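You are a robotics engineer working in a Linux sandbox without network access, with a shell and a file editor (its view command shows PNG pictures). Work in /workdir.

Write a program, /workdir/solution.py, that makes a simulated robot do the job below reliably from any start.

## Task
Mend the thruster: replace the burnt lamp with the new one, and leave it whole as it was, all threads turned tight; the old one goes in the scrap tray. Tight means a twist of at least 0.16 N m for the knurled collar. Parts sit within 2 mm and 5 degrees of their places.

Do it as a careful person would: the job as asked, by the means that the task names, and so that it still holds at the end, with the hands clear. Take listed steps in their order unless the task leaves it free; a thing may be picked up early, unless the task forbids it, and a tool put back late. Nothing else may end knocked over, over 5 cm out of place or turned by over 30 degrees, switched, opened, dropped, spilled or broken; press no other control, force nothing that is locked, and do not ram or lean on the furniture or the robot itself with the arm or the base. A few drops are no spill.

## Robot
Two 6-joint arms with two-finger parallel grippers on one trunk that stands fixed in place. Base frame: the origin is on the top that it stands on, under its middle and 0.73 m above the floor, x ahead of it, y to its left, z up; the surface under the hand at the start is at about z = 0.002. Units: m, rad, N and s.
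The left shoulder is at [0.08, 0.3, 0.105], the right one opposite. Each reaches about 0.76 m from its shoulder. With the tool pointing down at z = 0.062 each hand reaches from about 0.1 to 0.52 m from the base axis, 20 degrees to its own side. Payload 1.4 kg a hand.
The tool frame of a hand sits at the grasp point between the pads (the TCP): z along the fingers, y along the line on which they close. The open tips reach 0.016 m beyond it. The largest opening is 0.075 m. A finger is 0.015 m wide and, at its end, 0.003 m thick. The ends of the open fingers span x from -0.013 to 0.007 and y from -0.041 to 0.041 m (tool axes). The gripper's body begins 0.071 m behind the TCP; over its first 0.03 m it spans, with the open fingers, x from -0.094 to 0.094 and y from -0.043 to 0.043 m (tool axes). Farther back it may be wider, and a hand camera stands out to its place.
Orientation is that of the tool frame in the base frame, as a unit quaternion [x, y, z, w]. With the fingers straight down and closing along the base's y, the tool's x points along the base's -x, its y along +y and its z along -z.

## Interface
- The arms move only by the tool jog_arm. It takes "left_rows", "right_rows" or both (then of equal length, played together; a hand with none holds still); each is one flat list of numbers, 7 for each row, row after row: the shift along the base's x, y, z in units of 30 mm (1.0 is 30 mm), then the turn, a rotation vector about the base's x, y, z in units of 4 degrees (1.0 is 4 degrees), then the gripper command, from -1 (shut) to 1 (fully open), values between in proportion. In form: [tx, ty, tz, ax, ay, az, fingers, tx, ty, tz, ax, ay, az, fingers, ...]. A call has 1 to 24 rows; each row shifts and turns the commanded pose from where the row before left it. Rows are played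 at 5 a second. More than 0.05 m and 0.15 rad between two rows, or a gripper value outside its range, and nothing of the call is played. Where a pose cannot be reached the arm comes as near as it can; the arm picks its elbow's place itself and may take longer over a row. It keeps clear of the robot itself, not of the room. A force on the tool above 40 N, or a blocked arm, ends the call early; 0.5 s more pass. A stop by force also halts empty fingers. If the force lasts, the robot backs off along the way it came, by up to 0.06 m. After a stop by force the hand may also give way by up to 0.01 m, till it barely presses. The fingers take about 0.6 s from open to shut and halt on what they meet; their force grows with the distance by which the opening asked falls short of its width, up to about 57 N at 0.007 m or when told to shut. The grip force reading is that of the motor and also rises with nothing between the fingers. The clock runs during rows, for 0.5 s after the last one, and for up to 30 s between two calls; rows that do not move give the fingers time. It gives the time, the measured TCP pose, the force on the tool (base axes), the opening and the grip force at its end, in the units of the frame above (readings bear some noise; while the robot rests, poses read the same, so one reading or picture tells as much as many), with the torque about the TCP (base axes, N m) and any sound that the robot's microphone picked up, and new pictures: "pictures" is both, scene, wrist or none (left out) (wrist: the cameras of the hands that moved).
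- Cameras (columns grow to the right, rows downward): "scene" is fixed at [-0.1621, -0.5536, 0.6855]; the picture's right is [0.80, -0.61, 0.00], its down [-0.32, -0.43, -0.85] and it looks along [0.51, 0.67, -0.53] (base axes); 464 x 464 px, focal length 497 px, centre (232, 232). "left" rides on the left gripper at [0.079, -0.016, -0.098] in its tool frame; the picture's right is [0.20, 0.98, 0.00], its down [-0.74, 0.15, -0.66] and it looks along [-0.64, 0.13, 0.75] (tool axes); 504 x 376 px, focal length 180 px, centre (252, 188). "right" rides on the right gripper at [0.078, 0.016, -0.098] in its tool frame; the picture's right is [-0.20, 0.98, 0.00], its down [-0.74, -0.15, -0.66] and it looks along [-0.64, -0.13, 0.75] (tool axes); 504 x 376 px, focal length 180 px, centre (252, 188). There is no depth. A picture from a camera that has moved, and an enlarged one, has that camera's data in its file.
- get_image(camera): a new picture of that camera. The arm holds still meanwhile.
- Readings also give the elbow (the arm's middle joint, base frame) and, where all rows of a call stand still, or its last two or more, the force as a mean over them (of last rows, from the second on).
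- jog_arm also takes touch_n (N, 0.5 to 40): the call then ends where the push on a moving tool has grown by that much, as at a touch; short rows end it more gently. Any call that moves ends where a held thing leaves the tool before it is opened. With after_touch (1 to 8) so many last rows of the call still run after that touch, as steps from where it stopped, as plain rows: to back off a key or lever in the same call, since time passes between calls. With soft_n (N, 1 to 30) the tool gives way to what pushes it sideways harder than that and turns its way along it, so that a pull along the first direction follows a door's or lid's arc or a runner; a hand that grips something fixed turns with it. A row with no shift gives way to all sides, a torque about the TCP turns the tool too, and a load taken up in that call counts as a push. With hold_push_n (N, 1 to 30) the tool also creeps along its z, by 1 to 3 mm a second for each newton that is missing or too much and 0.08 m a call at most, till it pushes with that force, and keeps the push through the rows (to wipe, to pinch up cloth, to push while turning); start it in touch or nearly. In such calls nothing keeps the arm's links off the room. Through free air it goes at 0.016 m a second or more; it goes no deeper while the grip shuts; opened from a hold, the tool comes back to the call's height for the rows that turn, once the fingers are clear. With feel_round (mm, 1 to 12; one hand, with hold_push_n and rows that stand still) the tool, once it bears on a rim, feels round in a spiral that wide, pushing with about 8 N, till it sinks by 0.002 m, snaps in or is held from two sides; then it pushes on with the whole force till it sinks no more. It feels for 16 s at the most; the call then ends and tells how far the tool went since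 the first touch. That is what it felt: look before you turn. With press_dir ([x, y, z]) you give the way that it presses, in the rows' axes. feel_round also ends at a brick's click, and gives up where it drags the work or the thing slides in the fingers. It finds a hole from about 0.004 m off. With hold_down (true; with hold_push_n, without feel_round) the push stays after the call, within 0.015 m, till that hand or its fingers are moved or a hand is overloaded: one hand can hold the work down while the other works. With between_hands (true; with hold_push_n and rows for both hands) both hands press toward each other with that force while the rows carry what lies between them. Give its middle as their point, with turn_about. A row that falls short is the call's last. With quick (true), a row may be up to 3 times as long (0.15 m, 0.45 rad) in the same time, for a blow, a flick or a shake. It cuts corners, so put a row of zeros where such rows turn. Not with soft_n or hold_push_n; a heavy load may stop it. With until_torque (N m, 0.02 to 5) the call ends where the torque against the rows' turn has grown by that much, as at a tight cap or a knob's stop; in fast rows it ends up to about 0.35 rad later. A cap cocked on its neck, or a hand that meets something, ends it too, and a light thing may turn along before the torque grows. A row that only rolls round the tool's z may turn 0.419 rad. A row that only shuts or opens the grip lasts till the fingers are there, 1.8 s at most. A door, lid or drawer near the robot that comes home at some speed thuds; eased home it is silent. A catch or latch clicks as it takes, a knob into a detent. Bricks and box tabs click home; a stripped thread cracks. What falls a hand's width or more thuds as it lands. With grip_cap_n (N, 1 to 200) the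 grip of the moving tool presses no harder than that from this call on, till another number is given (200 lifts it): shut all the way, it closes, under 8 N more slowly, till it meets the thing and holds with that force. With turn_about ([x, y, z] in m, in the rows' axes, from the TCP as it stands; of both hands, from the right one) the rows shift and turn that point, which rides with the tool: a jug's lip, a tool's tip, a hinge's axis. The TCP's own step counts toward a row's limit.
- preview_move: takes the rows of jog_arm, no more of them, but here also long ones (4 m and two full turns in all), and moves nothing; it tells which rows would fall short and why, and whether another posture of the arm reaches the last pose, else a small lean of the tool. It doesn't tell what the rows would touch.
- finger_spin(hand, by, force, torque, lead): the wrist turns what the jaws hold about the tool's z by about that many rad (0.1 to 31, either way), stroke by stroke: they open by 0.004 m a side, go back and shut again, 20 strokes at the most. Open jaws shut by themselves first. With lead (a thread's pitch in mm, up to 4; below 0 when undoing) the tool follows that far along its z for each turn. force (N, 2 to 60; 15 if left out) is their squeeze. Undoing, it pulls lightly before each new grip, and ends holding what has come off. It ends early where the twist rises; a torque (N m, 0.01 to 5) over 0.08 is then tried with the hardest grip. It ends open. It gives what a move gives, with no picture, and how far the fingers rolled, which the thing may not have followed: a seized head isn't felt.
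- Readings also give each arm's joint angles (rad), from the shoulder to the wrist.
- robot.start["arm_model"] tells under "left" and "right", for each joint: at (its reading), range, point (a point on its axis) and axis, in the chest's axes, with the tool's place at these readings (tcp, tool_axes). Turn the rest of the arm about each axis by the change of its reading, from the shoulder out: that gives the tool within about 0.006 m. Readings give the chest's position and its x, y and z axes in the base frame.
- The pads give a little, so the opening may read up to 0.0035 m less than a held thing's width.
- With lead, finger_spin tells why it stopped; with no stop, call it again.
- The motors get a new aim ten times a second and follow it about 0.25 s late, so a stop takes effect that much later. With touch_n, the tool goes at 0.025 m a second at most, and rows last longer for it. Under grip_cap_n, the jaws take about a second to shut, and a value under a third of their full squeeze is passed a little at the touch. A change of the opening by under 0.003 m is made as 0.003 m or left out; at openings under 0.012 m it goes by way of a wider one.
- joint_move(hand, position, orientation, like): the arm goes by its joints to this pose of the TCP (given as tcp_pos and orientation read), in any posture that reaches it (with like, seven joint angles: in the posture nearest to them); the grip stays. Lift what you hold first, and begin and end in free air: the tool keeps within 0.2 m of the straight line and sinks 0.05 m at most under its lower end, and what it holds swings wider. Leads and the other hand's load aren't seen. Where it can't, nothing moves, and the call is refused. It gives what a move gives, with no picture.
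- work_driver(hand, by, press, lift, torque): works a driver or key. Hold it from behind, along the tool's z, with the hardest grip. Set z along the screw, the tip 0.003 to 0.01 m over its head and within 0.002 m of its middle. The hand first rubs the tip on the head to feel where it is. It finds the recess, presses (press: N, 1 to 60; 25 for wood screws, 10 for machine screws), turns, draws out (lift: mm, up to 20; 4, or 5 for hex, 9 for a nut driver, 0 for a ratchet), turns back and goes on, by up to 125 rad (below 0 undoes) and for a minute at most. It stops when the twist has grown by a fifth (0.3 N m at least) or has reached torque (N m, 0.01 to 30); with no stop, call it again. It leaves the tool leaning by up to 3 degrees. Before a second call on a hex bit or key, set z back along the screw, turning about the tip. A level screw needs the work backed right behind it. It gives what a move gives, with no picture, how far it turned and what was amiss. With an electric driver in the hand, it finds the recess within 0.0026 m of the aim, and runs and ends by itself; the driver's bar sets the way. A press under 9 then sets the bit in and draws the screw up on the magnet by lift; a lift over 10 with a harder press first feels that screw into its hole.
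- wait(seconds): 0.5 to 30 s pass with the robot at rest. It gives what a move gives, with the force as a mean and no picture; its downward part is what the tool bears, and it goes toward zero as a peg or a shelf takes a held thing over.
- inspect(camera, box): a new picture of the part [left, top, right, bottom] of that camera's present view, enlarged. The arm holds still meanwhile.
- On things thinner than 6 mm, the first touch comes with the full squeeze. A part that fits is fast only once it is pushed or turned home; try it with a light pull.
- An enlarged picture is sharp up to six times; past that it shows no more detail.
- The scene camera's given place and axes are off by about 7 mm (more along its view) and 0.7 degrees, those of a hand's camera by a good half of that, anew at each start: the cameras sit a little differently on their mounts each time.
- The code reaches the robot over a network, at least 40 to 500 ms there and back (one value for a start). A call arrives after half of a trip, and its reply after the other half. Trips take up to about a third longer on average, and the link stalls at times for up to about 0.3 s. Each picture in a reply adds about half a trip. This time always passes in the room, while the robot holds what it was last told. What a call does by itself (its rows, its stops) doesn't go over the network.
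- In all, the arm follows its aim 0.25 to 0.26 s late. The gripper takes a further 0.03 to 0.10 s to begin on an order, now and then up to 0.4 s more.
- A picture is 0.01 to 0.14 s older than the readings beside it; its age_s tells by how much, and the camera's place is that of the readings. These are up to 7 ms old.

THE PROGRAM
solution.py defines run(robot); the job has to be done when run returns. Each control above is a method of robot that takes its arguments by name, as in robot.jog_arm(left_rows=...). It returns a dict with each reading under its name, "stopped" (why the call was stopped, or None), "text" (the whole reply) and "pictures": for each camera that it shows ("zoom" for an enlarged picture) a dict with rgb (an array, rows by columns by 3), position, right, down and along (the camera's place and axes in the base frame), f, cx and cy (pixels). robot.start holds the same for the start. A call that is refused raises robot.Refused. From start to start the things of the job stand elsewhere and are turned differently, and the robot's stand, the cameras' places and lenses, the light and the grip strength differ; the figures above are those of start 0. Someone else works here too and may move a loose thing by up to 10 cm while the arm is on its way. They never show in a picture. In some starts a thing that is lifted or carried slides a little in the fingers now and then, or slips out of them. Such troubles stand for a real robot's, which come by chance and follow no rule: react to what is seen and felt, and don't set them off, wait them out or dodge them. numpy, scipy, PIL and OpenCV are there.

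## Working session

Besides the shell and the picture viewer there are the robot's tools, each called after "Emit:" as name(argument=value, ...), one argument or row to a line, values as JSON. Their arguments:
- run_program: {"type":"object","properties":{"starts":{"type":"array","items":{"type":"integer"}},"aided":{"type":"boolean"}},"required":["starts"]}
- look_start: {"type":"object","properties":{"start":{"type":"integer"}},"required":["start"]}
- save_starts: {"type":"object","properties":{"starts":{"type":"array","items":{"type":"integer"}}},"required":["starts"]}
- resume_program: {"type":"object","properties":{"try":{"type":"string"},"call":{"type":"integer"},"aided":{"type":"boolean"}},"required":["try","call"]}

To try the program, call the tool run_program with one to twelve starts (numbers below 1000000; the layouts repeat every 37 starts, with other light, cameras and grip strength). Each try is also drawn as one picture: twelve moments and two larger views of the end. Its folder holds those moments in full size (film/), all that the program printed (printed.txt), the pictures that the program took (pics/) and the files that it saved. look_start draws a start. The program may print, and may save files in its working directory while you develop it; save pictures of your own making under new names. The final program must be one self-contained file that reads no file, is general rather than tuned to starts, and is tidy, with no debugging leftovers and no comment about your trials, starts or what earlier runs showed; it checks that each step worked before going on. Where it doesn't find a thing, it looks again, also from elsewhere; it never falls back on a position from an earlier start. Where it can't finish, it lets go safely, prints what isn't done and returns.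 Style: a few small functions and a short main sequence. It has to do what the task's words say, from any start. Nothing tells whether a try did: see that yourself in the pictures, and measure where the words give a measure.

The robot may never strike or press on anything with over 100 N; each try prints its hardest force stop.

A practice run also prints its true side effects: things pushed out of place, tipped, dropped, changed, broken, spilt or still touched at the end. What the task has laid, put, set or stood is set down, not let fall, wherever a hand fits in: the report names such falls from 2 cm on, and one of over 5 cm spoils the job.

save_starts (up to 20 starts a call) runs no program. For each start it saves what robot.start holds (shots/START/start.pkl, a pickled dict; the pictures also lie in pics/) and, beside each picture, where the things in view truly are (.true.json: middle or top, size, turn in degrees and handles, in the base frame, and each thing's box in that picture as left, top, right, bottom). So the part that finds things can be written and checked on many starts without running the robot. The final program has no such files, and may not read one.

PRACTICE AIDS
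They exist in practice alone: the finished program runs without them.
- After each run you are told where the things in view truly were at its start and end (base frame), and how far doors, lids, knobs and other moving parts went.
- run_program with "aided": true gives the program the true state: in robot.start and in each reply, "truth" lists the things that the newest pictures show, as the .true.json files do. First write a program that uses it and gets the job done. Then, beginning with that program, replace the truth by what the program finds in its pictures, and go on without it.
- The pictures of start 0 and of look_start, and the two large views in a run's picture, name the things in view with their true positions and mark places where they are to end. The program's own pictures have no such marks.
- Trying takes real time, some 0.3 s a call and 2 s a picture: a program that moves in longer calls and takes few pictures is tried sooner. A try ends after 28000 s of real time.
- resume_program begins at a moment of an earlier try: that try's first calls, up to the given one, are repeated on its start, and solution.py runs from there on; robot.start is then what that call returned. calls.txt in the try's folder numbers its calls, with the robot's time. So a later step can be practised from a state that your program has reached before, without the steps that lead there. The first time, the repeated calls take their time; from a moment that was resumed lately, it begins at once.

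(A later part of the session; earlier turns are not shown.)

```bash
cd /workdir; sed -n 380,760p dev/prog.py
```

```text
        for axis, point, angle in zip(self.axes, self.points, q - self.home):
            links.append((pose[:3, :3] @ axis, apply(pose, point)))
            axes = turn(axis * angle)
            pose = pose @ frame(point - axes @ point, axes)
        return pose @ self.tool, links

    def pose(self, q):
        return self.chain(q)[0]

    def elbow(self, q):
        return self.chain(q)[1][2][1]

    def joints(self, pose, q):
        for _ in range(30):
            now, links = self.chain(q)
            jacobian = np.array([np.r_[np.cross(axis, now[:3, 3] - point), axis] for axis, point in links]).T
            step = np.linalg.solve(jacobian, gap(now, pose))
            q = q + step * min(1, 0.4 / (np.abs(step).max() + 1e-12))
            q[2] = max(q[2], 0.2)  # the elbow keeps its bend
            if np.abs(step).max() < 1e-4:
                break
        return q


class Hand:
    """The left hand in the mat's frame. q are the joints as read, aim as commanded; bias makes either true."""

    def __init__(self, robot):
        self.robot, self.arm = robot, Arm(robot.start["arm_model"]["left"], robot.start["chest position"])
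        self.shoulder, self.mount = self.arm.points[0, :2], frame(CAMERA_AT, CAMERA_AXES)
        self.lens, self.origin = robot.start["pictures"]["left"], None
        self.q, self.bias, self.jaws, self.idle = self.arm.home, np.zeros(6), 1.0, 0.0
        self.read(robot.start)
        self.aim, self.camera_to_tool = self.q, np.linalg.inv(camera_pose(self.lens)) @ self.pose

    def read(self, reply):
        pose = frame(reply["left_tcp_pos"], Rot.from_quat(reply["left_orientation"]).as_matrix())
        self.q, self.width = self.arm.joints(pose, self.q), reply["left_width"]
        self.force, self.torque = reply["left_force"][2], reply["left_ft_torque"][2]

    @property
    def pose(self):
        return self.arm.pose(self.q + self.bias)

    @property
    def goal(self):
        return self.arm.pose(self.aim + self.bias)

    def stance(self, place, spin=0.0, lean=LEAN):
        """The pose with the pads' ends at this place, leaning outward and then spun about the vertical."""
        out = place[:2] - self.shoulder
        axes = turn(UP * (np.arctan2(out[1], out[0]) + spin)) @ turn([0, np.pi - lean, 0])
        return frame(place - axes @ PAD, axes)

    def overhead(self, pose):
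        """The way-point over a pose: high enough to clear the thruster, and not too near the shoulder."""
        pad = apply(pose, PAD)
        outward = (pad[:2] - self.shoulder) * max(0, 0.17 / apart(pad, self.shoulder) - 1)
        return moved(pose, [*outward, max(0, TRAVEL_Z - pad[2])])

    def too_far(self, pose):
        return np.linalg.norm(apply(pose, WRIST) - [*self.shoulder, self.arm.points[1, 2]]) > STRETCH

    def can_reach(self, pose):
        if self.too_far(pose):
            return False
        q = self.arm.joints(pose, self.arm.home) - self.bias
        return (q > self.arm.range[:, 0] + 0.03).all() and (q < self.arm.range[:, 1] - 0.03).all()

    def reach(self, pose, near):
        """The joint readings for this pose; the tool leans farther outward where the arm's limits demand it."""
        out, q = np.r_[pose[:2, 3] - self.shoulder, 0], near + self.bias
        for _ in range(150):
            if not self.too_far(pose):
                q = self.arm.joints(pose, q)
                if q[3] - self.bias[3] < self.arm.range[3, 1] - 0.015:
                    return q - self.bias
            pose = moved(pose, np.r_[0, 0, 0, 0.005 * np.cross(out, UP) / np.linalg.norm(out)])
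        raise Trouble("a place is out of reach")

    def follow(self, poses, rest=0, **options):
        """Plays a row for each pose, or several for a long step. Returns whether the arm got through them."""
        rows = []
        for pose in poses:
            last, self.aim = self.arm.pose(self.aim), self.reach(pose, self.aim)
            step = gap(last, self.arm.pose(self.aim))
            n = int(max(np.linalg.norm(step[:3]) / 0.04, np.linalg.norm(step[3:]) / 0.14)) + 1
            rows += [*step[:3] / n / 0.03, *np.degrees(step[3:]) / n / 4, self.jaws] * n
        rows = [float(x) for x in rows + [0, 0, 0, 0, 0, 0, self.jaws] * rest]
        for first in range(0, len(rows), 7 * 24):
            reply = self.robot.jog_arm(left_rows=rows[first:first + 7 * 24], pictures="none", **options)
            self.read(reply)
            if reply["stopped"] or "out of reach" in reply["text"]:
                self.aim = self.q
                return False
        return True

    def move(self, pose, pace=0.025):
        start, self.aim = self.pose, self.q
        step = gap(start, pose)
        n = int(max(np.linalg.norm(step[:3]) / pace, np.linalg.norm(step[3:]) / 0.11)) + 1
        through = self.follow([moved(start, step * (i + 1) / n) for i in range(n)], rest=1)
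        self.idle += 0.2 * through * (self.force - self.idle)
        return through

    def swing(self, centre, angle, rise=0.0, **options):
        """Turns the hand about the vertical through centre; it rises during the first rows."""
        start, n = moved(self.goal, -centre), int(abs(angle) / 0.12) + 1
        return self.follow([frame(centre + UP * rise * min(1, i / 3), turn(UP * angle * i / n)) @ start
                            for i in range(1, n + 1)], **options)

    def settle(self, pose, within=0.0007):
        """Makes up for what the soft joints fall short."""
        for _ in range(8):
            miss = gap(self.pose, pose)
            if np.linalg.norm(miss[:3] * [1, 1, 0.7]) < within and np.linalg.norm(miss[3:]) < 0.015:
                return
            self.follow([moved(self.goal, 0.8 * miss)])

    def steer(self, pose, step, patience=2):
        """Goes straight up or down to the pose, step by step, till something bears against it so many times.
        Returns the height that is left."""
        way, load = np.sign(gap(self.pose, pose)[2]), 0
        for _ in range(60):
            miss = gap(self.pose, pose)
            if way * miss[2] < 0 or patience == 0:
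                break
            ahead = 0 if load > 3 else way * min(step, max(0.002, way * miss[2] / 2))
            if not self.follow([moved(self.goal, np.r_[0.5 * miss[:2], ahead, 0.3 * miss[3:]])]):
                break
            load = way * (self.idle - self.force)
            patience -= load > 3 and way * (miss[2] - gap(self.pose, pose)[2]) < 0.0007
        return way * gap(self.pose, pose)[2]

    def grip(self, width, force=20):
        self.jaws = 2 * min(width, OPEN) / OPEN - 1
        self.follow([self.goal], rest=3, grip_cap_n=force)

    def view(self, picture):
        self.q = self.arm.joints(camera_pose(picture) @ self.camera_to_tool, self.q)
        return View(picture, self.pose @ self.mount)

    def look(self):
        """A whole picture; where it shows enough of the mat, it corrects the hand's pose."""
        view = self.view(self.robot.get_image(camera="left")["pictures"]["left"])
        off = fit_to_ruling(view, np.zeros(2) if self.origin is None else self.origin)
        view.sure = off is not None
        if not view.sure:
            view.pose = self.pose @ self.mount
            return view
        if self.origin is None:
            self.origin, off = off, 0
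        view.pose[:2, 3] -= off
        self.bias = self.arm.joints(view.pose @ np.linalg.inv(self.mount), self.q + self.bias) - self.q
        return view

    def zoom(self, points):
        """An enlarged picture that takes in these points."""
        whole = View(self.lens, self.pose @ self.mount)
        uv = whole.pixel(points)
        half = whole.size / 2 * np.clip((np.ptp(uv, axis=0) / whole.size).max(), 1 / 6, 1)
        middle = np.clip((uv.min(0) + uv.max(0)) / 2, half, whole.size - half)
        box = [round(x) for x in np.r_[middle - half, middle + half]]
        return self.view(self.robot.inspect(camera="left", box=box)["pictures"]["zoom"])

    def find_eye(self):
        view = self.zoom(apply(self.pose, [PAD + [0, y, 0] for y in (-0.06, 0.06)]))
        view.pose = frame(CAMERA_AT, CAMERA_AXES)
        return eye_from_fingertips(view, self.width)


# ---------------------------------------------------------------- the bench

class Bench:
    """Where the things are: at has the parts' poses, stack names those on the thruster, hold is the held one's pose
    in the tool's axes, and bare marks the cells of PLAN that were seen as bare mat."""

    def __init__(self, hand):
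        self.hand, self.at, self.tray = hand, {}, None
        self.stack, self.held, self.hold = ["neck", "burnt lamp", "cage", "dome", "collar"], None, None
        self.least_width, self.bare = 0, np.zeros(PLAN.shape[:2], bool)

    def place(self, name):
        return self.at[name][:3, 3]

    def seat(self, name):
        return self.place("neck") + UP * PARTS[name].seat

    def move_thruster(self, place):
        for name in self.stack:
            self.at[name] = frame([*place[:2], self.place(name)[2] if name in self.at else NECK_Z + PARTS[name].seat])

    def measure(self, name, reach=0.005, guess=None, loose=False, rivals=()):
        """Looks for a part near its last place or a guess, and notes where it is. Returns whether it was there.
        Where the guess fits poorly, the rivals are tried, and for a loose part the poses next to it."""
        hand, part = self.hand, PARTS[name]
        if self.held:
            self.at[self.held] = hand.pose @ self.hold
        guess = self.at[name] if guess is None else guess
        rim = (part.radius + reach) * np.array([(np.cos(a), np.sin(a), 0) for a in np.arange(0, 6.2, 0.5)])
        view = hand.zoom(apply(guess, np.r_[rim - UP * 0.004, rim + UP * (part.height + 0.002)]))
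        others = [(PARTS[other].profile, pose) for other, pose in self.at.items()
                  if other != name and apart(pose[:3, 3], guess[:3, 3]) < 0.08]
        pose, share = fit_part(view, part.profile, [guess], reach, others, loose)
        rivals = [*rivals, *jostled(guess, hand.pose[:3, 1])] if loose else rivals
        if rivals and share < 0.52:
            pose, share = max((pose, share), fit_part(view, part.profile, rivals, reach, others, True), key=SHARE)
        if share < (0.5 if tilt(pose) > tilt(guess) + 0.5 else 0.4):
            return False
        self.at[name] = pose
        if name == self.held:
            self.hold = np.linalg.inv(hand.pose) @ pose
        elif name == "new lamp" and (loose or rivals):
            self.at[name] = green_end_down(view, pose)
        return True

    def corners(self):
        """The near right and the far left corner of the mat, with a margin. The leaflet and the wall stand there."""
        mat = PLAN[self.bare.sum(1) > 40][:, self.bare.sum(0) > 40, :2]
        return mat[0, 0] - 0.05, mat[-1, -1] + 0.05

    def room(self, pose):
        """How far the hand, and its camera's line of sight, stay from all but the things between the fingers."""
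        hull, (near, far) = apply(pose, HULL), self.corners()
        lying = [(at[:3, 3], 0.03, 0.05) for at in self.at.values() if at[2, 3] < NECK_Z / 2] + [(self.tray, 0.06, 0.03)]
        columns = [(self.place("neck"), 0.03, 0.165), (self.hand.shoulder, 0.06, 0.2)]
        columns += [column for column in lying if apart(column[0], apply(pose, PAD)) > 0.025]
        gaps = [apart(hull[hull[:, 2] < top], middle).min(initial=1) - radius for middle, radius, top in columns]
        return min(*gaps, *far - hull[:, :2].max(0), hull[hull[:, 2] < 0.1, 1].min(initial=1) - near[1])

    def ease(self, pose):
        """The room for the whole arm, up to 25 mm, on its way down to a pose on the bench; -1 where it can't go."""
        hand = self.hand
        if apply(pose, HULL)[:, 2].min() < 0.009 or not (hand.can_reach(pose) and hand.can_reach(moved(pose, UP * 0.035))):
            return -1
        elbow = max(hand.arm.elbow(hand.reach(stop, hand.arm.home))[1] for stop in (pose, hand.overhead(pose)))
        return min(self.room(pose), self.corners()[1][1] - ELBOW - elbow, 0.025)

    def best_spin(self, place):
        """The hand's spin for work at this place."""
        spins = np.radians(range(-105, 106, 15)) if place[2] < NECK_Z / 2 else [0]
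        return max(spins, key=lambda spin: self.ease(self.hand.stance(place + UP * 0.005, spin)) - 0.003 * abs(spin))

    def travel(self, pose):
        """Takes the hand to a pose by way of the height that clears the thruster, unwinding it for a wide turn."""
        hand, way = self.hand, [pose]
        shift, spin = np.linalg.norm(gap(hand.pose, pose).reshape(2, 3) * [[1, 1, 0], [1, 1, 1]], axis=1)
        if shift > 0.02 or spin > 0.5:
            way = [hand.overhead(hand.pose), hand.overhead(pose), pose]
        if spin > 1.6:
            way.insert(1, hand.stance((apply(way[0], PAD) + apply(way[1], PAD)) / 2))
        for stop in way:
            if np.abs(gap(hand.pose, stop)).max() > 0.002 and not hand.move(stop):
                self.feel_held()
                raise Trouble("the arm was stopped on its way")

    def lose(self, name):
        """Forgets where a part is, so that it will be searched for."""
        self.at.pop(name, None)
        self.stack = [other for other in self.stack if other != name]

    def feel_held(self):
        if self.held and self.hand.width < self.least_width:
            name, self.held = self.held, None
            if name != "collar" or name not in self.stack:
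                self.lose(name)
            raise Missed(f"the {name} slipped out of the fingers")

    def see_held(self):
        """Measures the held part. Returns whether it sits in the fingers about as it was meant to."""
        self.feel_held()
        meant = np.linalg.inv(self.hand.stance(UP * PARTS[self.held].grip))
        return (self.measure(self.held, 0.005, loose=True) and abs(self.hold[2, 3] - meant[2, 3]) < 0.005
                and np.linalg.norm(self.hold[:3, 2] - meant[:3, 2]) < 0.14)

    def carrying(self, place, spin=0.0, lean=None):
        """The hand's pose that has the held part's foot at this place, upright unless the hand's lean is given."""
        axes = self.hand.stance(place, spin, LEAN if lean is None else lean)[:3, :3]
        if lean is None:
            axes = turn(np.cross(axes @ self.hold[:3, 2], UP)) @ axes
        return frame(place - axes @ self.hold[:3, 3], axes)

    def lookouts(self):
        """Views of the bench from one place after another."""
        for radius, *angles in LOOKOUTS:
            bearing, spin, lean = np.radians([*angles, 12])
            out = radius * np.array([np.cos(bearing), np.sin(bearing)])
            self.travel(self.hand.stance(np.r_[self.hand.shoulder + out, 0.185], spin, lean))
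            view = self.hand.look()
            if view.sure:
                self.bare |= view.sample(view.mat(), PLAN + UP * MAT_Z) > 0.5
                yield view

    def spot_thruster(self, view, name):
        """Tries the places at which the view shows the colour of the thruster's topmost part."""
        spots = coloured_spots(view, PARTS[name], NECK_Z + PARTS[name].seat)
        found = any(self.measure(name, 0.014, frame(spot)) for spot in spots)
        if found:
            self.move_thruster(self.at.pop(name)[:3, 3])
        return found

    def spot(self, view, name):
        """Tries the places at which the view shows a loose part's colours, on the bench and on the thruster."""
        part = PARTS[name]
        for spot in coloured_spots(view, part, MAT_Z):
            if self.tray is not None and apart(spot, self.tray) < 0.04:
                spot[2] = TRAY_FLOOR_Z
            if self.measure(name, 0.014, frame(spot), rivals=toppled(part, spot) if "neck" in self.at else ()):
                return True
        return "neck" in self.at and any(self.measure(name, 0.014, frame(spot), True, toppled(part, spot))
                                         for spot in coloured_spots(view, part, NECK_Z) if apart(spot, self.place("neck")) < 0.02)

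    def search(self, name):
        spot = self.spot_thruster if name == "head" or name in self.stack else self.spot
        if not any(spot(view, name) for view in self.lookouts()):
            raise Trouble(f"the {name} is nowhere to be seen")

    def search_tray(self):
        self.tray = next((tray for tray in map(tray_in, self.lookouts()) if tray is not None), None)
        if self.tray is None:
            raise Trouble("the scrap tray is nowhere to be seen")

    def free_spots(self):
        """Places on the bare mat with room for a part and the hand, the best and nearest to the thruster first."""
        bare = cv2.morphologyEx(self.bare.astype(np.uint8), cv2.MORPH_CLOSE, np.ones((4, 4)))
        for name in set(self.at) - {self.held}:
            bare[apart(PLAN, self.place(name)) < 0.035] = 0
        bare[apart(PLAN, self.tray) < 0.06] = 0
        clear = cv2.distanceTransform(bare, cv2.DIST_L2, 5)[::5, ::5] * 0.002
        spots = PLAN[::5, ::5] + UP * MAT_Z
        usable = (clear > 0.04) & (abs(apart(spots, self.hand.shoulder) - 0.33) < 0.11)
        if not usable.any():
            raise Trouble("the mat has no room for a part")
        merits = [min(free, 0.055) + min(self.room(self.hand.stance(spot + UP * 0.005)), 0.04) / 2
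                  - 0.05 * apart(spot, self.place("neck")) for spot, free in zip(spots[usable], clear[usable])]
        return spots[usable][np.argsort(merits)[::-1]]


# ---------------------------------------------------------------- the job

def survey(bench):
    """Finds the camera's place on the hand, the thruster, the new lamp, the tray and the bare mat."""
    hand, eyes, eye = bench.hand, [], None
    hand.move(hand.stance(np.r_[hand.pose[:2, 3], 0.195], lean=np.radians(20)))
    for count, view in enumerate(bench.lookouts(), 1):
        if "neck" not in bench.at:
            bench.spot_thruster(view, "head")
        if "new lamp" not in bench.at:
            bench.spot(view, "new lamp")
        if bench.tray is None:
            bench.tray = tray_in(view)
        if eye is None and (new := hand.find_eye()) is not None:
            eye = next(((new + old) / 2 for old in eyes if np.linalg.norm(new - old) < 0.0008), None)
            eyes.append(new)
        if count > 3 and eye is not None and bench.tray is not None and {"neck", "new lamp"} <= set(bench.at):
            hand.mount = frame(eye, CAMERA_AXES)
            hand.look()
            return
    raise Trouble("not all of them are to be seen")


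def close_in(bench, name, grasp):
    """Brings the open fingers round a part, looking at it on the way."""
    hand, part = bench.hand, PARTS[name]
    grasp, clear = moved(grasp, -bench.place(name)), part.height + 0.008 - part.grip
    over = lambda rise: moved(grasp, bench.place(name) + UP * rise)
    bench.travel(over(max(0.04, clear + 0.015)))
    hand.grip(2 * part.radius + 0.018)
    for rise, reach in ((clear, 0.014), (0.004, 0.006), (0, 0.005)):
        hand.look()
        if not bench.measure(name, reach, loose=name == "collar" or name not in bench.stack):
            hand.move(moved(hand.pose, UP * 0.02))
            bench.search("head" if name == "collar" and name in bench.stack else name)
            raise Missed(f"the {name} has moved")
        hand.move(over(rise), 0.01) if rise else hand.settle(over(0))


def shut_on(bench, name, force=20):
    hand = bench.hand
    hand.grip(0, force)
    bench.held, bench.hold = name, np.linalg.inv(hand.pose) @ bench.at[name]
```

```bash
cd /workdir; sed -n 760,1100p dev/prog.py; cat dev/wrap.py
```

```text
    bench.held, bench.hold = name, np.linalg.inv(hand.pose) @ bench.at[name]
    bench.least_width = max(hand.width - 0.005, 1.4 * PARTS[name].radius)
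    bench.feel_held()


def let_go(bench):
    name, bench.held = bench.held, None
    bench.at[name] = bench.hand.pose @ bench.hold
    bench.hand.grip(bench.hand.width + 0.013)


def stroke_span(bench):
    """How far the hand can swing each way while it holds the collar."""
    hand, place = bench.hand, bench.seat("collar") + UP * (THREAD + 0.01)
    spans = np.radians([60, 50, 40, 30])
    return next((a for a in spans if all(hand.can_reach(hand.stance(place, s)) for s in (-a, a))), spans[-1])


def regrip(bench, spin, force=20):
    """Lets go of the collar, swings back and grips it anew. Returns how far it stands above its seat."""
    hand = bench.hand
    let_go(bench)
    axes = hand.stance(bench.place("collar"), spin)[:3, :3] @ hand.pose[:3, :3].T
    hand.swing(bench.place("collar"), Rot.from_matrix(axes).as_rotvec()[2])
    hand.look()
    if not bench.measure("collar", 0.008, frame([*bench.place("neck")[:2], bench.place("collar")[2]]), loose=True):
        raise Trouble("the collar can't be made out on the neck")
    bench.move_thruster(bench.place("collar"))
    hand.settle(hand.stance(bench.place("collar") + UP * PARTS["collar"].grip, spin), 0.001)
    shut_on(bench, "collar", force)
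    return bench.place("collar")[2] - bench.seat("collar")[2]


def unscrew(bench):
    """Turns the collar, stroke by stroke, till a light pull lifts it."""
    hand, span, force = bench.hand, stroke_span(bench), 20
    close_in(bench, "collar", hand.stance(bench.place("collar") + UP * PARTS["collar"].grip, -span))
    shut_on(bench, "collar", force)
    height = bench.place("collar")[2] - bench.seat("collar")[2]
    for _ in range(30):
        near_end = height + 0.002 * span / np.pi > THREAD - 0.0001
        hand.swing(bench.place("collar"), 2 * span, 0.003, **{"until_torque": 0.25} if near_end else {})
        if near_end and hand.steer(moved(hand.pose, UP * 0.007), 0.002) < 0.002:
            hand.swing(bench.place("collar"), -span)
            return
        before, height = height, regrip(bench, -span, force)
        force = 20 if height > before + 0.0002 else 35
    raise Trouble("the collar doesn't come off")


def lift(bench):
    hand, name = bench.hand, bench.held
    goal = bench.carrying(bench.place(name)) if name in bench.stack else hand.pose
    left = hand.steer(moved(goal, UP * 0.035), 0.005)
    bench.feel_held()
    if left > 0.01:
        raise Trouble(f"the {name} is stuck")
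    bench.stack = [other for other in bench.stack if other != name]
    bench.see_held()


def hover(bench, place):
    """Carries the held part over a place on the bench. Returns what the camera sees there."""
    bench.travel(bench.hand.stance(place + UP * 0.095, bench.best_spin(place)))
    return bench.hand.look()


def set_down(bench, place, spin, lean=None):
    """Lowers the held part onto a level top, upright unless the hand's lean is given."""
    hand, name, part = bench.hand, bench.held, PARTS[bench.held]

    def over(rise):
        pose = bench.carrying(place, spin, lean)
        return moved(pose, resting(part, place, (pose @ bench.hold)[:3, :3])[:3, 3] - place + UP * rise)

    bench.travel(over(0.02))
    hand.look()
    bench.see_held()
    left = hand.steer(over(-0.002), 0.005)
    bench.feel_held()
    if left > 0.009:
        raise Trouble(f"something is in the way of the {name}")
    let_go(bench)
    hand.move(moved(hand.pose, UP * 0.05), 0.012)
    hand.look()
    axis = bench.at[name][:3, 2]
    rest = min(np.radians([0, *part.rests]), key=lambda angle: abs(angle - tilt(bench.at[name])))
    guess = resting(part, place, turn(UP * np.arctan2(axis[1], axis[0])) @ turn([0, rest, 0]))
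    if not bench.measure(name, 0.012, guess, rest > 0, toppled(part, place)):
        bench.lose(name)


def bare_spot(bench, choose):
    """Carries the held part over the free spot that choose picks, having seen that it is still bare."""
    while True:
        place = choose(bench.free_spots())
        view, near = hover(bench, place), apart(PLAN, place) < 0.028
        if view.sample(view.mat(), PLAN + UP * MAT_Z)[near].mean() > 0.93:
            return place
        bench.bare[near] = False


def park(bench):
    """Stands the held part on the bare mat."""
    place = bare_spot(bench, lambda spots: spots[0])
    set_down(bench, place, bench.best_spin(place))


def grasp_across(bench, name):
    """The grasp across a toppled part from which the hand can turn it farthest toward upright."""
    hand, axis = bench.hand, bench.at[name][:3, 2]
    middle = bench.place(name) + axis * min(PARTS[name].profile[:, 1].max() / 2, 0.012)
    middle[2] = max(middle[2], MAT_Z + 0.01)
    grasps = [hand.stance(middle, spin, lean) @ frame(UP * 0.005)
              for spin in np.radians(range(-120, 121, 10)) for lean in LEANS[1:-1]]
    ups = [hand.stance(middle, 0, lean)[2, :3] for lean in LEANS[[1, -2]]]
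    return max((grasp for grasp in grasps if abs(axis @ grasp[:3, 1]) < 0.1),
               key=lambda grasp: 200 * min(bench.ease(grasp), 0.008) + max(ups @ grasp[:3, :3].T @ axis))


def turn_over(bench, name):
    """Takes a toppled part with the hand leaning one way, and lays it down with the hand leaning the other way."""
    hand, part = bench.hand, PARTS[name]
    close_in(bench, name, grasp_across(bench, name))
    shut_on(bench, name)
    lift(bench)

    def laying(place, spin, lean):
        axes = (hand.stance(place, spin, lean) @ bench.hold)[:3, :3]
        return bench.carrying(resting(part, place, axes)[:3, 3], spin, lean)

    def shortfall(lean):
        pose = laying(PLAN[0, 0] + UP * MAT_Z, 0, lean)
        too_low = apply(pose, HULL)[:, 2].min() < 0.01
        return min(rest + 2 * abs(rest - tilt(pose @ bench.hold)) for rest in np.radians([0, *part.rests])) + 9 * too_low

    def best_berth(spots):
        ease = lambda place, spin: (10 * min(bench.ease(laying(place, spin, lean)), 0.01)
                                    + min(bench.ease(hand.stance(place + UP * 0.008, spin, -np.clip(lean, -0.69, 0.69))), 0.01))
        return max(((place, spin) for place in spots for spin in np.radians([-100, -80, 80, 100])), key=lambda b: ease(*b))

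    lean = min(LEANS, key=shortfall)
    place = bare_spot(bench, lambda spots: best_berth(spots[::len(spots) // 40 + 1])[0])
    set_down(bench, *best_berth([place]), lean)


def pick_up(bench, name):
    if name not in bench.at:
        bench.search(name)
    if tilt(bench.at[name]) > 0.5:
        turn_over(bench, name)
        raise Missed(f"the {name} lay toppled")
    if name == "collar" and name in bench.stack:
        unscrew(bench)
    else:
        place = bench.place(name)
        close_in(bench, name, bench.hand.stance(place + UP * PARTS[name].grip, bench.best_spin(place)))
        shut_on(bench, name)
    lift(bench)


def scrap(bench):
    """Stands the held part in the tray."""
    for _ in range(4):
        tray = tray_in(hover(bench, bench.tray))
        if tray is None:
            bench.search_tray()
        elif apart(tray, bench.tray) > 0.015:
            bench.tray = tray
        else:
            return set_down(bench, tray, bench.best_spin(bench.tray))
    raise Trouble("the scrap tray can't be reached")


def see_thruster(bench):
    """Measures the neck, or the dome where that hides it."""
    name = "dome" if "dome" in bench.stack else "neck"
    if not bench.measure(name, 0.012):
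        bench.search(name)
        return False
    if name == "neck" or apart(bench.place(name), bench.place("neck")) > 0.002:
        bench.move_thruster(bench.place(name))
    return True


def lower_onto_neck(bench, rest):
    """Lowers the held part along the neck's axis till its foot rests so far over the neck's top.
    Where it catches, the next try aims a little to one side."""
    hand, name = bench.hand, bench.held
    clear = {"dome": 0.03, "collar": 0.042}.get(name, 0.02)
    for tries in range(10):
        aside = 0.0005 * (tries > 1) * np.array([np.cos(2.4 * tries), np.sin(2.4 * tries), 0])
        over = lambda height: bench.carrying(bench.place("neck") + aside + UP * height)
        bench.travel(over(clear))
        hand.look()
        if not bench.see_held():
            park(bench)
            raise Missed(f"the {name} sat askew in the fingers")
        if see_thruster(bench):
            hand.settle(over(clear), 0.0012)
            left = hand.steer(over(rest - 0.002), 0.003, patience=5)
            bench.feel_held()
            if left < 0.004:
                return
            hand.steer(over(clear), 0.006)
    raise Trouble(f"the {name} doesn't go down to its place")


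def mount(bench):
    """Seats the held part on the thruster and checks that it is centred."""
    hand, name = bench.hand, bench.held
    lower_onto_neck(bench, PARTS[name].seat)
    let_go(bench)
    hand.move(moved(hand.pose, UP * 0.045), 0.01)
    hand.look()
    if not bench.measure(name, guess=frame(bench.seat(name))) or apart(bench.place(name), bench.place("neck")) > 0.002:
        bench.lose(name)
        raise Missed(f"the {name} is not on its seat")
    bench.stack.append(name)


def nip_up(bench, span, idle):
    """Turns the collar in small steps. Returns whether it has come to its stop with a firm twist."""
    twists = []
    for _ in range(int(2 * span / 0.07)):
        bench.hand.swing(bench.place("collar"), -0.07)
        twists.append(bench.hand.torque - idle)
        if np.sum(np.array(twists) > 0.33) > 1 or np.sum(np.array(twists) > 0.2) > 6:
            return True
    return False


def screw_on(bench):
    """Sets the held collar on the thread and turns it tight."""
    hand, span, height = bench.hand, stroke_span(bench), THREAD
    lower_onto_neck(bench, PARTS["collar"].seat + THREAD)
    bench.stack.append("collar")
    bench.at["collar"] = hand.pose @ bench.hold
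    hand.swing(bench.place("collar"), -span, until_torque=0.25)
    idle = [hand.torque]
    for _ in range(30):
        height = regrip(bench, span, 20 if height > 0.002 else 35)
        if height > 0.0011:
            hand.swing(bench.place("collar"), -2 * span, -0.002, until_torque=0.25)
            idle.append(hand.torque)
        elif nip_up(bench, span, np.median(idle)):
            let_go(bench)
            hand.move(moved(hand.pose, UP * 0.06), 0.01)
            return
    raise Trouble("the collar doesn't turn tight")


def carry(bench, name, deliver):
    """Picks a part up and delivers it; begins again where it has moved, slipped or come to sit askew."""
    for _ in range(12):
        try:
            pick_up(bench, name)
            return deliver(bench)
        except Missed as miss:
            print(f"Once more: {miss}.")
    raise Trouble(f"the {name} keeps getting away")


def withdraw(bench):
    """Sets down what the hand still holds and takes it clear of the work."""
    hand = bench.hand
    try:
        if bench.held and bench.held not in bench.stack:
            park(bench)
    except (Trouble, Missed) as trouble:
        print(f"Can't set the part down: {trouble}.")
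    hand.grip(hand.width + 0.013)
    hand.move(moved(hand.pose, UP * max(0, 0.21 - hand.pose[2, 3])), 0.012)


STEPS = [
    ("find the thruster, the new lamp and the scrap tray", survey),
    ("take the collar off", carry, "collar", park),
    ("take the dome off", carry, "dome", park),
    ("take the cage off", carry, "cage", park),
    ("put the burnt lamp in the scrap tray", carry, "burnt lamp", scrap),
    ("put the new lamp in", carry, "new lamp", mount),
    ("put the cage back", carry, "cage", mount),
    ("put the dome back", carry, "dome", mount),
    ("screw the collar tight", carry, "collar", screw_on),
]


def run(robot):
    bench = Bench(Hand(robot))
    for number, (what, step, *arguments) in enumerate(STEPS):
        try:
            step(bench, *arguments)
        except (Trouble, robot.Refused) as trouble:
            print(f"Can't {what}: {trouble}. Not done:", "; ".join(left[0] for left in STEPS[number:]))
            break
    withdraw(bench)
"""dev-only: runs prog with logging"""
import sys, pickle, time, copy, functools, numpy as np
sys.path.insert(0,'/workdir/dev')
import prog as P
np.set_printoptions(precision=1,suppress=True,linewidth=250)
F=None; LOG=[]; LOOKS=[]; S=type('S',(),dict(n=0,truth=None,bench=None,last=None,states={},trace=None))
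def out(*a): print(f'[{S.n}]',*a,file=F,flush=True)
def mm(p): return np.round(np.asarray(p)*1e3,1)
def truth(*names):
    return ' '.join(f"{t['name']}{t['centre']}y{t['yaw']:.0f}t{t['tilt']}" for t in S.truth or [] if 'centre' in t and any(n in t['name'] for n in names))
def tname(n): return {'new lamp':'lamp','neck':'body'}.get(n,n)
class Spy:
    def __init__(s,robot): s.robot=robot; s.start=robot.start; s.Refused=robot.Refused; S.truth=robot.start.get('truth')
    def __getattr__(s,name):
        def call(**kw):
            r=getattr(s.robot,name)(**kw); S.n+=1; S.last=r
            if r.get('truth'): S.truth=r['truth']
            S.elbow=max(getattr(S,'elbow',0),r.get('left_elbow',[0,0])[1])
            ex=[l for l in r['text'].split('\n') if l and not l.startswith(('t:','left_','right_','chest','left joints allow','right joints allow','head pan','truth')) and 'times; it has' not in l and not l.startswith(('hardest press','stops so far')) and l!='taken']
            if ex or r['stopped']: out(f'  !! {name}:',r['stopped'] or '',*ex, 'w',r['left_width'])
            if S.trace is not None and name=='jog_arm': S.trace.append(r)
            return r
        return call
def hook(owner,name):
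    def deco(f):
        orig=getattr(owner,name); setattr(owner,name,lambda *a,**k:f(orig,*a,**k))
    return deco
@hook(P,'fit_part')
def _(o,view,profile,guesses,reach,others,loose):
    T,sc=o(view,profile,guesses,reach,others,loose); b=S.bench; guess=guesses[0]
    LOG.append(dict(n=S.n,name=S.name,view=view,guess=guess,guesses=guesses,reach=reach,others=others,loose=loose,T=T,sc=sc,held=b.held,tool=b.hand.pose,width=b.hand.width,truth=S.truth))
    extra=''
    if b.held==S.name: H=np.linalg.inv(b.hand.pose)@T; extra=f'hold{mm(H[:3,3])}{np.degrees(np.arcsin(H[:2,2]))}'
    out(f'   fit {S.name} {mm(T[:3,3])}',f'd{mm(T[:3,3]-guess[:3,3])}' if len(guesses)==1 else f'x{len(guesses)}',f'tilt{np.degrees(P.tilt(T)):.0f}@{np.degrees(np.arctan2(T[1,2],T[0,2])):.0f}' if loose else '',f'sc{sc:.2f}',extra); return T,sc
@hook(P,'green_end_down')
def _(o,view,pose):
    r=o(view,pose)
    if r is not pose: out('   !! flipped')
    return r
@hook(P,'set_down')
def _(o,b,place,spin,lean=None):
    out('   set_down',mm(place),round(np.degrees(spin)),lean and round(np.degrees(lean))); return o(b,place,spin,lean)
@hook(P,'grasp_across')
def _(o,b,name):
    g=o(b,name); out('   grasp across',mm(g[:3,3]),'z',g[:3,2].round(2),'ease',mm(b.ease(g)),truth(tname(name))); return g
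@hook(P.Bench,'measure')
def _(o,b,name,*a,**k): S.name=name; return o(b,name,*a,**k)
@hook(P.Hand,'look')
def _(o,h):
    before=h.pose; v=o(h); d=P.gap(before,h.pose); LOOKS.append(dict(n=S.n,view=v,truth=S.truth,q=h.q,bias=h.bias,origin=h.origin))
    if not v.sure or np.abs(d[:3]).max()>0.004: out('   look',v.sure,mm(d[:3]),np.degrees(d[3:]),'bias',np.degrees(h.bias))
    return v
@hook(P.Hand,'find_eye')
def _(o,h): e=o(h); out('   eye',None if e is None else mm(e-P.CAMERA_AT)); return e
@hook(P,'tray_in')
def _(o,v): e=o(v); out('   tray',None if e is None else mm(e)); return e
@hook(P.Bench,'best_spin')
def _(o,b,p):
    s=o(b,p)
    if p[2]<0.05: out('   spin',round(np.degrees(s)),'at',mm(p),'ease',mm(b.ease(b.hand.stance(p+P.UP*.005,s))))
    return s
@hook(P.Hand,'steer')
def _(o,h,pose,*a,**k):
    S.trace=[]; left=o(h,pose,*a,**k); tr,S.trace=S.trace,None; t=[]
    for r in tr[-12:]:
        e=mm(h.arm.pose(h.arm.joints(P.frame(r['left_tcp_pos'],P.Rot.from_quat(r['left_orientation']).as_matrix()),h.q)+h.bias)[:3,3]-pose[:3,3]); t.append(f"({e[0]},{e[1]},{e[2]}|{r['left_force'][2]:.0f})")
    out('   steer',len(tr),'left',mm(left),*t); return left
@hook(P.Hand,'settle')
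def _(o,h,pose,*a,**k):
    S.trace=[]; first=mm(h.pose[:3,3]-pose[:3,3]); o(h,pose,*a,**k); tr,S.trace=S.trace,None; t=[]
    if len(tr)<5: return
    for r in tr:
        e=mm(h.arm.pose(h.arm.joints(P.frame(r['left_tcp_pos'],P.Rot.from_quat(r['left_orientation']).as_matrix()),h.q)+h.bias)[:3,3]-pose[:3,3]); t.append(f"({e[0]},{e[1]},{e[2]}|{r['left_force'][2]:.0f})")
    out('   settle',len(tr),first,*t,np.degrees(P.gap(h.pose,pose)[3:]))
@hook(P,'nip_up')
def _(o,b,span,idle):
    S.trace=[]; ok=o(b,span,idle); tr,S.trace=S.trace,None
    out('   nip',ok,'idle',round(idle,2),*[r['left_ft_torque'][2] for r in tr],truth('collar','body')); return ok
for fn in('shut_on','let_go'):
    @hook(P,fn)
    def _(o,b,*a,fn=fn,**k):
        name=b.held or a[0]; T=b.hand.torque; o(b,*a,**k); out(f'  {fn} {name} w{b.hand.width} T{T}',truth(tname(name),*(['body'] if name=='collar' else [])))
def state(b):
    return dict(n=S.n,bench={k:copy.deepcopy(v) for k,v in b.__dict__.items() if k!='hand'},hand={k:copy.deepcopy(v) for k,v in b.hand.__dict__.items() if k!='robot'})
def topple(b,name,times=1,twist=0):
    """dev only: lays a part on its side (or upside down) and forgets it"""
    h=b.hand; part=P.PARTS[name]; out('TOPPLE',name,times)
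    for k in range(times):
        T=b.at[name]; axis=T[:3,2]; mid=b.place(name)+axis*min(part.profile[:,1].max()/2,.012); mid[2]=max(mid[2],.012)
        gs=[h.stance(mid,s,l)@P.frame(P.UP*.005) for s in np.radians(range(-120,121,10)) for l in np.radians([-40,40])]
        ups=np.array([h.stance(mid,0,l)[2,:3] for l in np.radians([-40,40])])
        g=max((g for g in gs if abs(axis@g[:3,1])<.1),key=lambda g:200*min(b.ease(g),.008)-min(ups@g[:3,:3].T@axis))
        out('   dev grasp ease',mm(b.ease(g)))
        P.close_in(b,name,g); P.shut_on(b,name); P.lift(b)
        lean=max(np.radians([-40,40]),key=lambda l:P.tilt(h.stance(mid,0,l)@b.hold))
        if name in('dome','collar') and k==0: lean*=1.2 if name=='collar' else 1.05
        sp=b.free_spots(); sp=sp[::len(sp)//40+1]
        last=k==times-1
        lay=lambda p,s:b.carrying(P.resting(part,p,(h.stance(p,s,lean)@b.hold)[:3,:3])[:3,3],s,lean)
        spins=np.radians([twist] if last and twist is not None and lean>0 else [-90,90])
        p,s=max(((p,s) for p in sp for s in spins),key=lambda x:10*min(b.ease(lay(*x)),.01)+(0 if last else min(b.ease(h.stance(x[0]+P.UP*.008,x[1],-np.clip(lean,-.69,.69))),.01)))
        P.hover(b,p); P.set_down(b,p,s,lean)
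        if name not in b.at: b.search(name)
    out('TOPPLED',truth(tname(name))); b.lose(name)
def run(robot,resume=None,stop=None,then=None,before={}):
    """resume=(run folder, step number)"""
    global F
    F=open('trace.txt','w'); spy=Spy(robot); t0=time.time(); steps=list(P.STEPS); first=0; LOG.clear(); LOOKS.clear(); S.n=0; S.states={}; S.elbow=0
    def staged(i,st):
        def go(b,*a):
            S.bench=b; S.states[i]=state(b); out(f'STEP {i}',st[0],f'real {time.time()-t0:.0f}s',truth('body'))
            if i in before: before[i](b); S.states[i+10]=state(b); out(f'STEP {i+10}')
            return st[1](b,*a)
        return (st[0],go,*st[2:])
    Bench,Hand=P.Bench,P.Hand
    if resume:
        first=resume[1]%10; d=pickle.load(open(f'/workdir/runs/{resume[0]}/states.pkl','rb'))[resume[1]]; S.n=d['n']
        h=Hand.__new__(Hand); h.__dict__.update(d['hand']); h.robot=spy; h.read(robot.start)
        b=Bench(h); b.__dict__.update(d['bench']); P.Hand=lambda r:h; P.Bench=lambda h:b; S.bench=b
    P.STEPS=[staged(i,s) for i,s in enumerate(steps)][first:stop]
    try:
        if then: then(S.bench)
        else: P.run(spy)
        out('END',f'real {time.time()-t0:.0f}s','elbow',S.elbow,'corner',mm(S.bench.corners()),truth('body','lamp','cage','dome','collar','tray'))
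    finally:
        P.STEPS=steps; P.Bench,P.Hand=Bench,Hand
        pickle.dump(S.states,open('states.pkl','wb')); pickle.dump(LOG,open('fits.pkl','wb')); pickle.dump(LOOKS,open('looks.pkl','wb'))
```

```bash
cd /workdir; cp dev/prog.py dev/prog_028.py; cat dev/tr.py; grep -n "" runs/028_start6/trace.txt | sed -n 1,140p | cut -c1-260
```

```text
"""short digest of traces: tr.py prefix [starts]"""
import sys,glob,re
for d in sorted(glob.glob(f'/workdir/runs/{sys.argv[1]}*')):
    if len(sys.argv)>2 and d.split('start')[-1] not in sys.argv[2:]: continue
    print('==',d.split('/')[-1]); low={}; last=None
    for l in open(d+'/trace.txt'):
        l=l.rstrip()
        m=re.search(r'fit (.+?) \[.*sc(\S+)',l)
        h=re.search(r'hold\[(.*?)\]',l)
        if 'shut_on' in l: last=None
        if h and float(m[2])>=0.4:
            z=float(h[1].split()[2]); plan={'collar':19.9,'dome':24.7,'cage':20.8}.get(m[1],27.1)
            if abs(z-(plan if last is None else last))>(3 if last is None else 1.5): print('   slid?',last,l[:140])
            last=z
        if m:
            sc=float(m[2])
            if sc>=0.4: low[m[1]]=min(low.get(m[1],1),sc)
            elif sc>0.33 or 'hold' in l: print(l[:130])
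        elif 'END' in l or 'nip True' in l: print(re.sub('thruster |knurled |scrap |vane ','',re.sub(r'idle (\S+) .*((\s\S+){9} thruster body)',r'idle \1 ..\2',l))[:330])
        elif '!!' in l or 'look False' in l: print(l[:200])
        elif ' steer ' in l and float(l.split()[4])>3.5 and '|-' not in l[-8:]: print(l[:30],l[-75:])
    print('   lowest',low); print('   '+open(d+'/printed.txt').read()[-600:])
1:[295] STEP 5 put the new lamp in real 0s thruster body[0.409, 0.114, 0.058]y-71t0
2:[295] TOPPLE new lamp 1
3:[295]    dev grasp ease 25.0
4:[301]    look True [-10.   -2.   -1.8] [-0.3 -1.6 -0.7] bias [ 0.2 -2.8  3.5  1.1  0.6  7.2]
5:[302]    fit new lamp [296.1 150.1   0.5] d[-0.4  0.3 -1.5] tilt1@-5 sc0.61 
6:[305]    fit new lamp [297.2 149.6   0.4] d[ 1.1 -0.6 -0.1] tilt3@158 sc0.63 
7:[308]    fit new lamp [297.2 149.4   0.4] d[-0.1 -0.2  0. ] tilt3@149 sc0.55 
8:[316]    settle 8 [-0.5  1.   6. ] (-0.2,2.9,6.1|10) (-0.1,2.5,6.2|15) (-0.3,2.3,6.0|19) (-0.3,2.3,5.9|22) (-0.3,2.3,5.0|28) (-0.4,2.1,4.3|30) (-0.6,2.1,3.9|34) (-0.6,1.9,3.3|37) [-1.   0.1  0.3]
9:[317]   shut_on new lamp w0.019 T-1.7 lamp[0.311, 0.134, 0.012]y-130t1 burnt lamp[0.303, 0.284, 0.016]y-45t0
10:[333]    steer 16 left -0.7 (1.0,-0.6,-31.6|5) (1.2,-0.7,-31.1|1) (-0.3,-2.4,-30.5|-0) (-1.7,-0.9,-28.7|-1) (-1.8,-2.1,-23.8|-1) (-1.1,-0.7,-20.7|-0) (-1.1,-1.0,-16.3|-2) (-0.2,-0.4,-11.4|-0) (0.0,-0.1,-6.5|-0) (-0.5,0.1,-2.7|-0) (0.6,-0.1,-0.7|0) (-0.3,0.0
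11:[334]    fit new lamp [298.6 146.1  37. ] d[ 1.9 -3.3  0.9] tilt3@-171 sc0.31 hold[-6.1 -3.8 19.5][37.2  0.6]
12:[334]    fit new lamp [300.3 148.   43.9] x35 tilt12@-169 sc0.32 hold[ 0.1 -4.6 15.8][28.  -2.1]
13:[334]    spin 30 at [270. 110.   2.] ease 25.0
14:[339]    set_down [270. 110.   2.] 20 40
15:[342]    fit new lamp [281.8 114.6  36.6] d[4.2 6.  0.4] tilt80@160 sc0.44 hold[-9.3  0.8 20.5][40.3 -2. ]
16:[342]    fit new lamp [281.2 114.7  38.6] x35 tilt86@159 sc0.47 hold[-10.    0.7  18.6][46.3 -1.5]
17:[350]    steer 8 left 4.5 (1.1,3.0,26.7|-0) (0.1,1.6,21.0|1) (-0.7,1.1,15.8|-1) (0.3,-0.0,12.2|-1) (-0.2,0.4,6.4|-0) (-0.2,0.1,4.8|3) (0.3,0.6,4.6|4) (0.5,0.2,4.5|4)
18:[351]   let_go new lamp w0.0319 T0.01 lamp[0.28, 0.104, 0.012]y67t90
19:[354]    fit new lamp [278.7 107.9  11.7] d[-0.   1.1 -0.2] tilt90@157 sc0.70 
20:[354] TOPPLED lamp[0.28, 0.104, 0.012]y67t90
21:[354] STEP 15
22:[358]    look True [11.   7.5  1.4] [-0.7 -0.6  0.4] bias [-2.6 -2.1  1.3  1.5 -0.7  4.1]
23:[359]    fit new lamp [451.  322.4   2. ] d[-5.   2.4  0. ]  sc0.38 
24:[359]    fit new lamp [454.1 314.4  22.1] x26 tilt167@6 sc0.59 
25:[359]    !! flipped
26:[359]    spin 0 at [458.1 314.9   3.9] ease 25.0
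27:[363]    look True [-0.9 -7.  -6.7] [-0.3  0.1  0.1] bias [-1.7 -2.1  2.8  0.1 -0.8  5.1]
28:[364]    fit new lamp [462.7 326.7   1.6] d[ 4.7 11.9 -2.3] tilt22@-155 sc0.44 
29:[364]    fit new lamp [467.5 315.8   1. ] x35 tilt24@-171 sc0.45 
30:[367]    fit new lamp [466.  315.3  -3.6] d[-1.6 -0.5 -4.6] tilt20@-174 sc0.49 
31:[367]    fit new lamp [468.3 315.6  -3.2] x35 tilt17@-174 sc0.55 
32:[370]    fit new lamp [469.1 315.3  -1.9] d[ 0.8 -0.3  1.3] tilt24@-176 sc0.64 
33:[376]    settle 6 [-0.4  0.7  3.5] (-0.9,0.3,-0.5|-0) (-0.3,0.7,-2.1|-1) (-0.1,-0.7,-1.2|-0) (0.0,0.2,-1.7|0) (-0.2,0.6,-1.2|-2) (-0.1,0.5,0.1|-1) [0.  0.  0.1]
34:[377]   shut_on new lamp w0.0288 T-0.01 lamp[0.28, 0.104, 0.012]y67t90
35:[386]    steer 9 left -2.9 (-0.9,-0.1,-33.4|-0) (0.7,0.3,-28.4|-1) (-0.3,-0.1,-24.5|0) (0.2,-0.4,-19.1|-0) (0.8,-0.2,-14.0|-1) (-0.9,0.2,-8.9|-1) (0.1,0.4,-5.0|-0) (-0.5,0.7,-2.2|-1) (0.6,-0.3,2.9|-0)
36:[387]    fit new lamp [470.1 310.   36.7] d[ 0.3 -5.   0.7] tilt25@-179 sc0.33 hold[ 1.4 -4.7 28.4][9.7 0.2]
37:[387]    fit new lamp [470.1 310.   36.7] x35 tilt25@-179 sc0.33 hold[ 1.4 -4.7 28.4][9.7 0.2]
38:[391]    look True [-7.4  0.4 -2.1] [ 0.8 -0.1  0.2] bias [-0.8 -3.9  6.2 -1.1  0.2  6. ]
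39:[392]    fit new lamp [396.6 114.3 129.9] d[-2.5 -4.5 -0.6] tilt13@150 sc0.31 hold[ 2.2 -4.7 29.8][5.5 0.1]
40:[392]    fit new lamp [398.7 113.2 127.4] x35 tilt12@149 sc0.32 hold[ 0.2 -4.7 32.5][4.6 0.3]
41:[392]    spin 0 at [270. 180.   2.] ease 25.0
42:[396]    look True [ 4.9 -0.7 13. ] [-0.1 -0.  -0.2] bias [-1.2 -3.1  2.5  1.6  0.   5.5]
43:[396]    spin 0 at [270. 180.   2.] ease 25.0
44:[396]    set_down [270. 180.   2.] 0 None
45:[398]    look True [ 1.5 -0.4 -6.2] [ 0.1 -0.7  0.1] bias [-1.1 -2.9  3.5 -0.   0.5  5.8]
46:[399]    fit new lamp [269.3 175.1  12.8] d[-1.3 -5.1 -1.9] tilt1@121 sc0.31 hold[ 0.5 -4.7 31. ][8.2 0.1]
47:[399]    fit new lamp [265.8 177.1  13.1] x35 tilt13@-29 sc0.29 hold[ 4.5 -4.6 31.2][-5.3 -0.1]
48:[404]    steer 5 left -0.2 (1.2,-0.9,11.6|-0) (-0.6,-1.4,6.9|1) (-0.1,-0.5,4.3|2) (0.1,-0.4,2.0|0) (0.6,1.1,-0.2|0)
49:[405]   let_go new lamp w0.0418 T0.01 lamp[0.28, 0.104, 0.012]y67t90 burnt lamp[0.303, 0.284, 0.016]y-45t0
50:[408]    fit new lamp [263.5 179.8   2. ] d[-6.5 -0.2  0. ]  sc0.23 
51:[408]    fit new lamp [262.1 199.8   6.4] x26 tilt91@-89 sc0.36 
52:[412]    look True [1.  4.1 6.6] [-0.8  0.2 -0.4] bias [-2.9 -2.   1.2  1.6 -0.8  4. ]
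53:[413]    fit new lamp [265.5 191.2   2. ] d[1.5 3.2 0. ]  sc0.23 
54:[413]    fit new lamp [258.7 193.6  20. ] x26 tilt86@-60 sc0.36 
55:[414]    fit new lamp [270.9 112.4   2. ] d[-3.1  2.4  0. ]  sc0.25 
56:[414]    fit new lamp [261.1 115.9  13.5] x26 tilt92@-24 sc0.71 
57:[414]    !! flipped
58:[414]    grasp across [264.5 114.2  22.7] z [ 0.5 -0.2 -0.9] ease 25.0 lamp[0.28, 0.104, 0.012]y67t90 burnt lamp[0.303, 0.284, 0.016]y-45t0
59:[418]    look True [-14.2  -2.9  -3.4] [ 0.1  0.  -0.5] bias [ 0.2 -3.5  3.   1.8  0.5  6.4]
60:[419]    fit new lamp [277.7 108.2  12.1] d[-0.4 -0.3 -0.8] tilt88@158 sc0.74 
61:[422]    fit new lamp [277.9 108.3  12.1] d[ 0.2  0.1 -0. ] tilt88@158 sc0.75 
62:[425]    fit new lamp [277.8 108.2  12. ] d[-0.1 -0.1 -0. ] tilt89@158 sc0.75 
63:[432]    settle 7 [1.1 0.8 3.4] (0.0,0.0,1.2|0) (0.9,-0.9,0.4|-0) (0.1,0.3,-1.2|-0) (-0.3,0.2,-1.3|-0) (-0.8,-0.0,-0.5|0) (-0.3,0.3,-0.8|-0) (-0.5,0.2,-0.6|0) [-0.1 -0.  -0.1]
64:[433]   shut_on new lamp w0.019 T-0.01 lamp[0.28, 0.105, 0.012]y70t91
65:[443]    steer 10 left -1.4 (-1.5,1.6,-33.0|-1) (0.3,0.4,-27.7|-0) (0.9,0.5,-22.1|0) (-0.3,-0.1,-17.7|0) (-0.8,-0.0,-13.4|0) (-0.3,0.2,-7.4|-0) (0.6,0.9,-3.9|1) (-0.4,0.4,-2.7|-1) (0.3,-0.7,-0.5|-1) (0.3,-0.3,1.4|0)
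66:[444]    fit new lamp [278.9 108.5  48.6] d[0.8 0.5 0.2] tilt91@159 sc0.56 hold[-7.6  0.6 17.1][60.6 -0.4]
67:[444]    spin 0 at [260. 100.   2.] ease 25.0
68:[446]    set_down [260. 100.   2.] -80 -40
69:[451]    look True [ -4.1   0.2 -10.9] [-0.3 -0.3  0.6] bias [ 0.5 -2.1  4.7 -0.6  0.4  7.9]
70:[452]    fit new lamp [253.8  98.   18.3] d[-0.1  0.1  0.6] tilt20@57 sc0.60 hold[-7.2  0.5 16.6][60.4 -0.3]
71:[457]    steer 5 left 4.6 (-2.9,2.0,9.5|0) (-2.3,1.4,4.9|1) (-2.4,1.4,4.8|3) (-1.5,0.8,4.4|4) (-1.2,0.8,4.6|3)
72:[458]   let_go new lamp w0.0317 T-0.27 lamp[0.267, 0.089, 0.012]y-92t0
73:[461]    fit new lamp [256.9  96.1   2. ] d[-3.1 -3.9  0. ]  sc0.56 
74:[461]    spin 0 at [256.9  96.1   2. ] ease 25.0
75:[467]    look True [4.6 3.2 9.7] [-0.1 -0.9 -0.9] bias [-0.3 -3.2  3.4  1.1  0.5  6.2]
76:[468]    fit new lamp [256.7  96.3   3.1] d[-0.2  0.2  1.1] tilt0@-147 sc0.71 
77:[471]    fit new lamp [256.8  96.1   2.8] d[ 0.1 -0.1 -0.3] tilt0@-122 sc0.58 
78:[474]    fit new lamp [256.7  95.6   2.9] d[-0.1 -0.5  0.1] tilt0@-157 sc0.62 
79:[478]   shut_on new lamp w0.019 T0.01 lamp[0.267, 0.089, 0.012]y-92t0
80:[487]    steer 9 left -0.0 (-1.9,2.1,-32.9|-0) (-0.2,0.3,-27.8|0) (-0.5,-0.0,-23.7|-1) (-0.0,-0.3,-18.8|-0) (0.3,-0.7,-12.0|-0) (-0.8,0.6,-7.8|-1) (0.1,-0.6,-4.0|-1) (-0.5,0.5,-2.0|-0) (0.5,-0.2,0.0|0)
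81:[488]    fit new lamp [258.2  96.5  37.8] d[ 1.   1.1 -0.1] tilt1@-106 sc0.52 hold[ 3.1  0.7 24.9][-15.3  -0.3]
82:[492]    look True [ 1.2 -1.  -4.4] [-0.3 -0.  -0.3] bias [-0.6 -3.3  4.8 -0.3  0.1  5.9]
83:[493]    fit new lamp [400.7 119.1 128.1] d[ 0.  -0.2 -0.1] tilt1@28 sc0.54 hold[ 3.   0.6 25. ][-15.3   0.2]
84:[494]    fit neck [399.  121.5 114. ] d[0.2 0.  0. ]  sc0.55 
85:[514]    steer 18 left 3.0 (-0.1,1.0,11.6|2) (-0.4,0.1,9.7|1) (0.3,0.5,8.7|5) (-0.2,0.2,7.1|-1) (-0.3,-0.7,3.8|0) (-0.4,0.0,3.2|2) (-0.3,0.0,3.1|3) (-0.3,0.0,3.2|2) (-0.2,0.2,3.1|3) (-0.2,0.2,3.1|4) (-0.4,-0.1,3.1|4) (-0.9,-1.0,3.0|4)
86:[515]   let_go new lamp w0.0319 T-0.02 lamp[0.409, 0.114, 0.115]y-73t0
87:[518]    fit new lamp [399.1 121.5 105.7] d[ 0. -0.  0.]  sc0.62 
88:[518] STEP 6 put the cage back real 156s thruster body[0.409, 0.114, 0.058]y-71t0
89:[518] TOPPLE cage 2
90:[518]    dev grasp ease -1.5
91:[523]    look True [ 5.8  0.6 -4.9] [-0.4 -1.1 -0.1] bias [-1.2 -3.1  5.  -2.3  0.2  5.4]
92:[524]    fit cage [455.  323.4  -2.1] d[-5.5  3.4 -4.1] tilt2@47 sc0.21 
93:[524]    fit cage [455.1 326.1  -3.1] x35 tilt10@-80 sc0.32 
94:[530]    look True [-4.1  4.6 12.1] [-0.4  1.   0.1] bias [-2.9 -2.1  1.3  1.5 -0.7  4. ]
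95:[531]    fit cage [265.5 184.7   2. ] d[-0.5 -1.3  0. ]  sc0.94 
```

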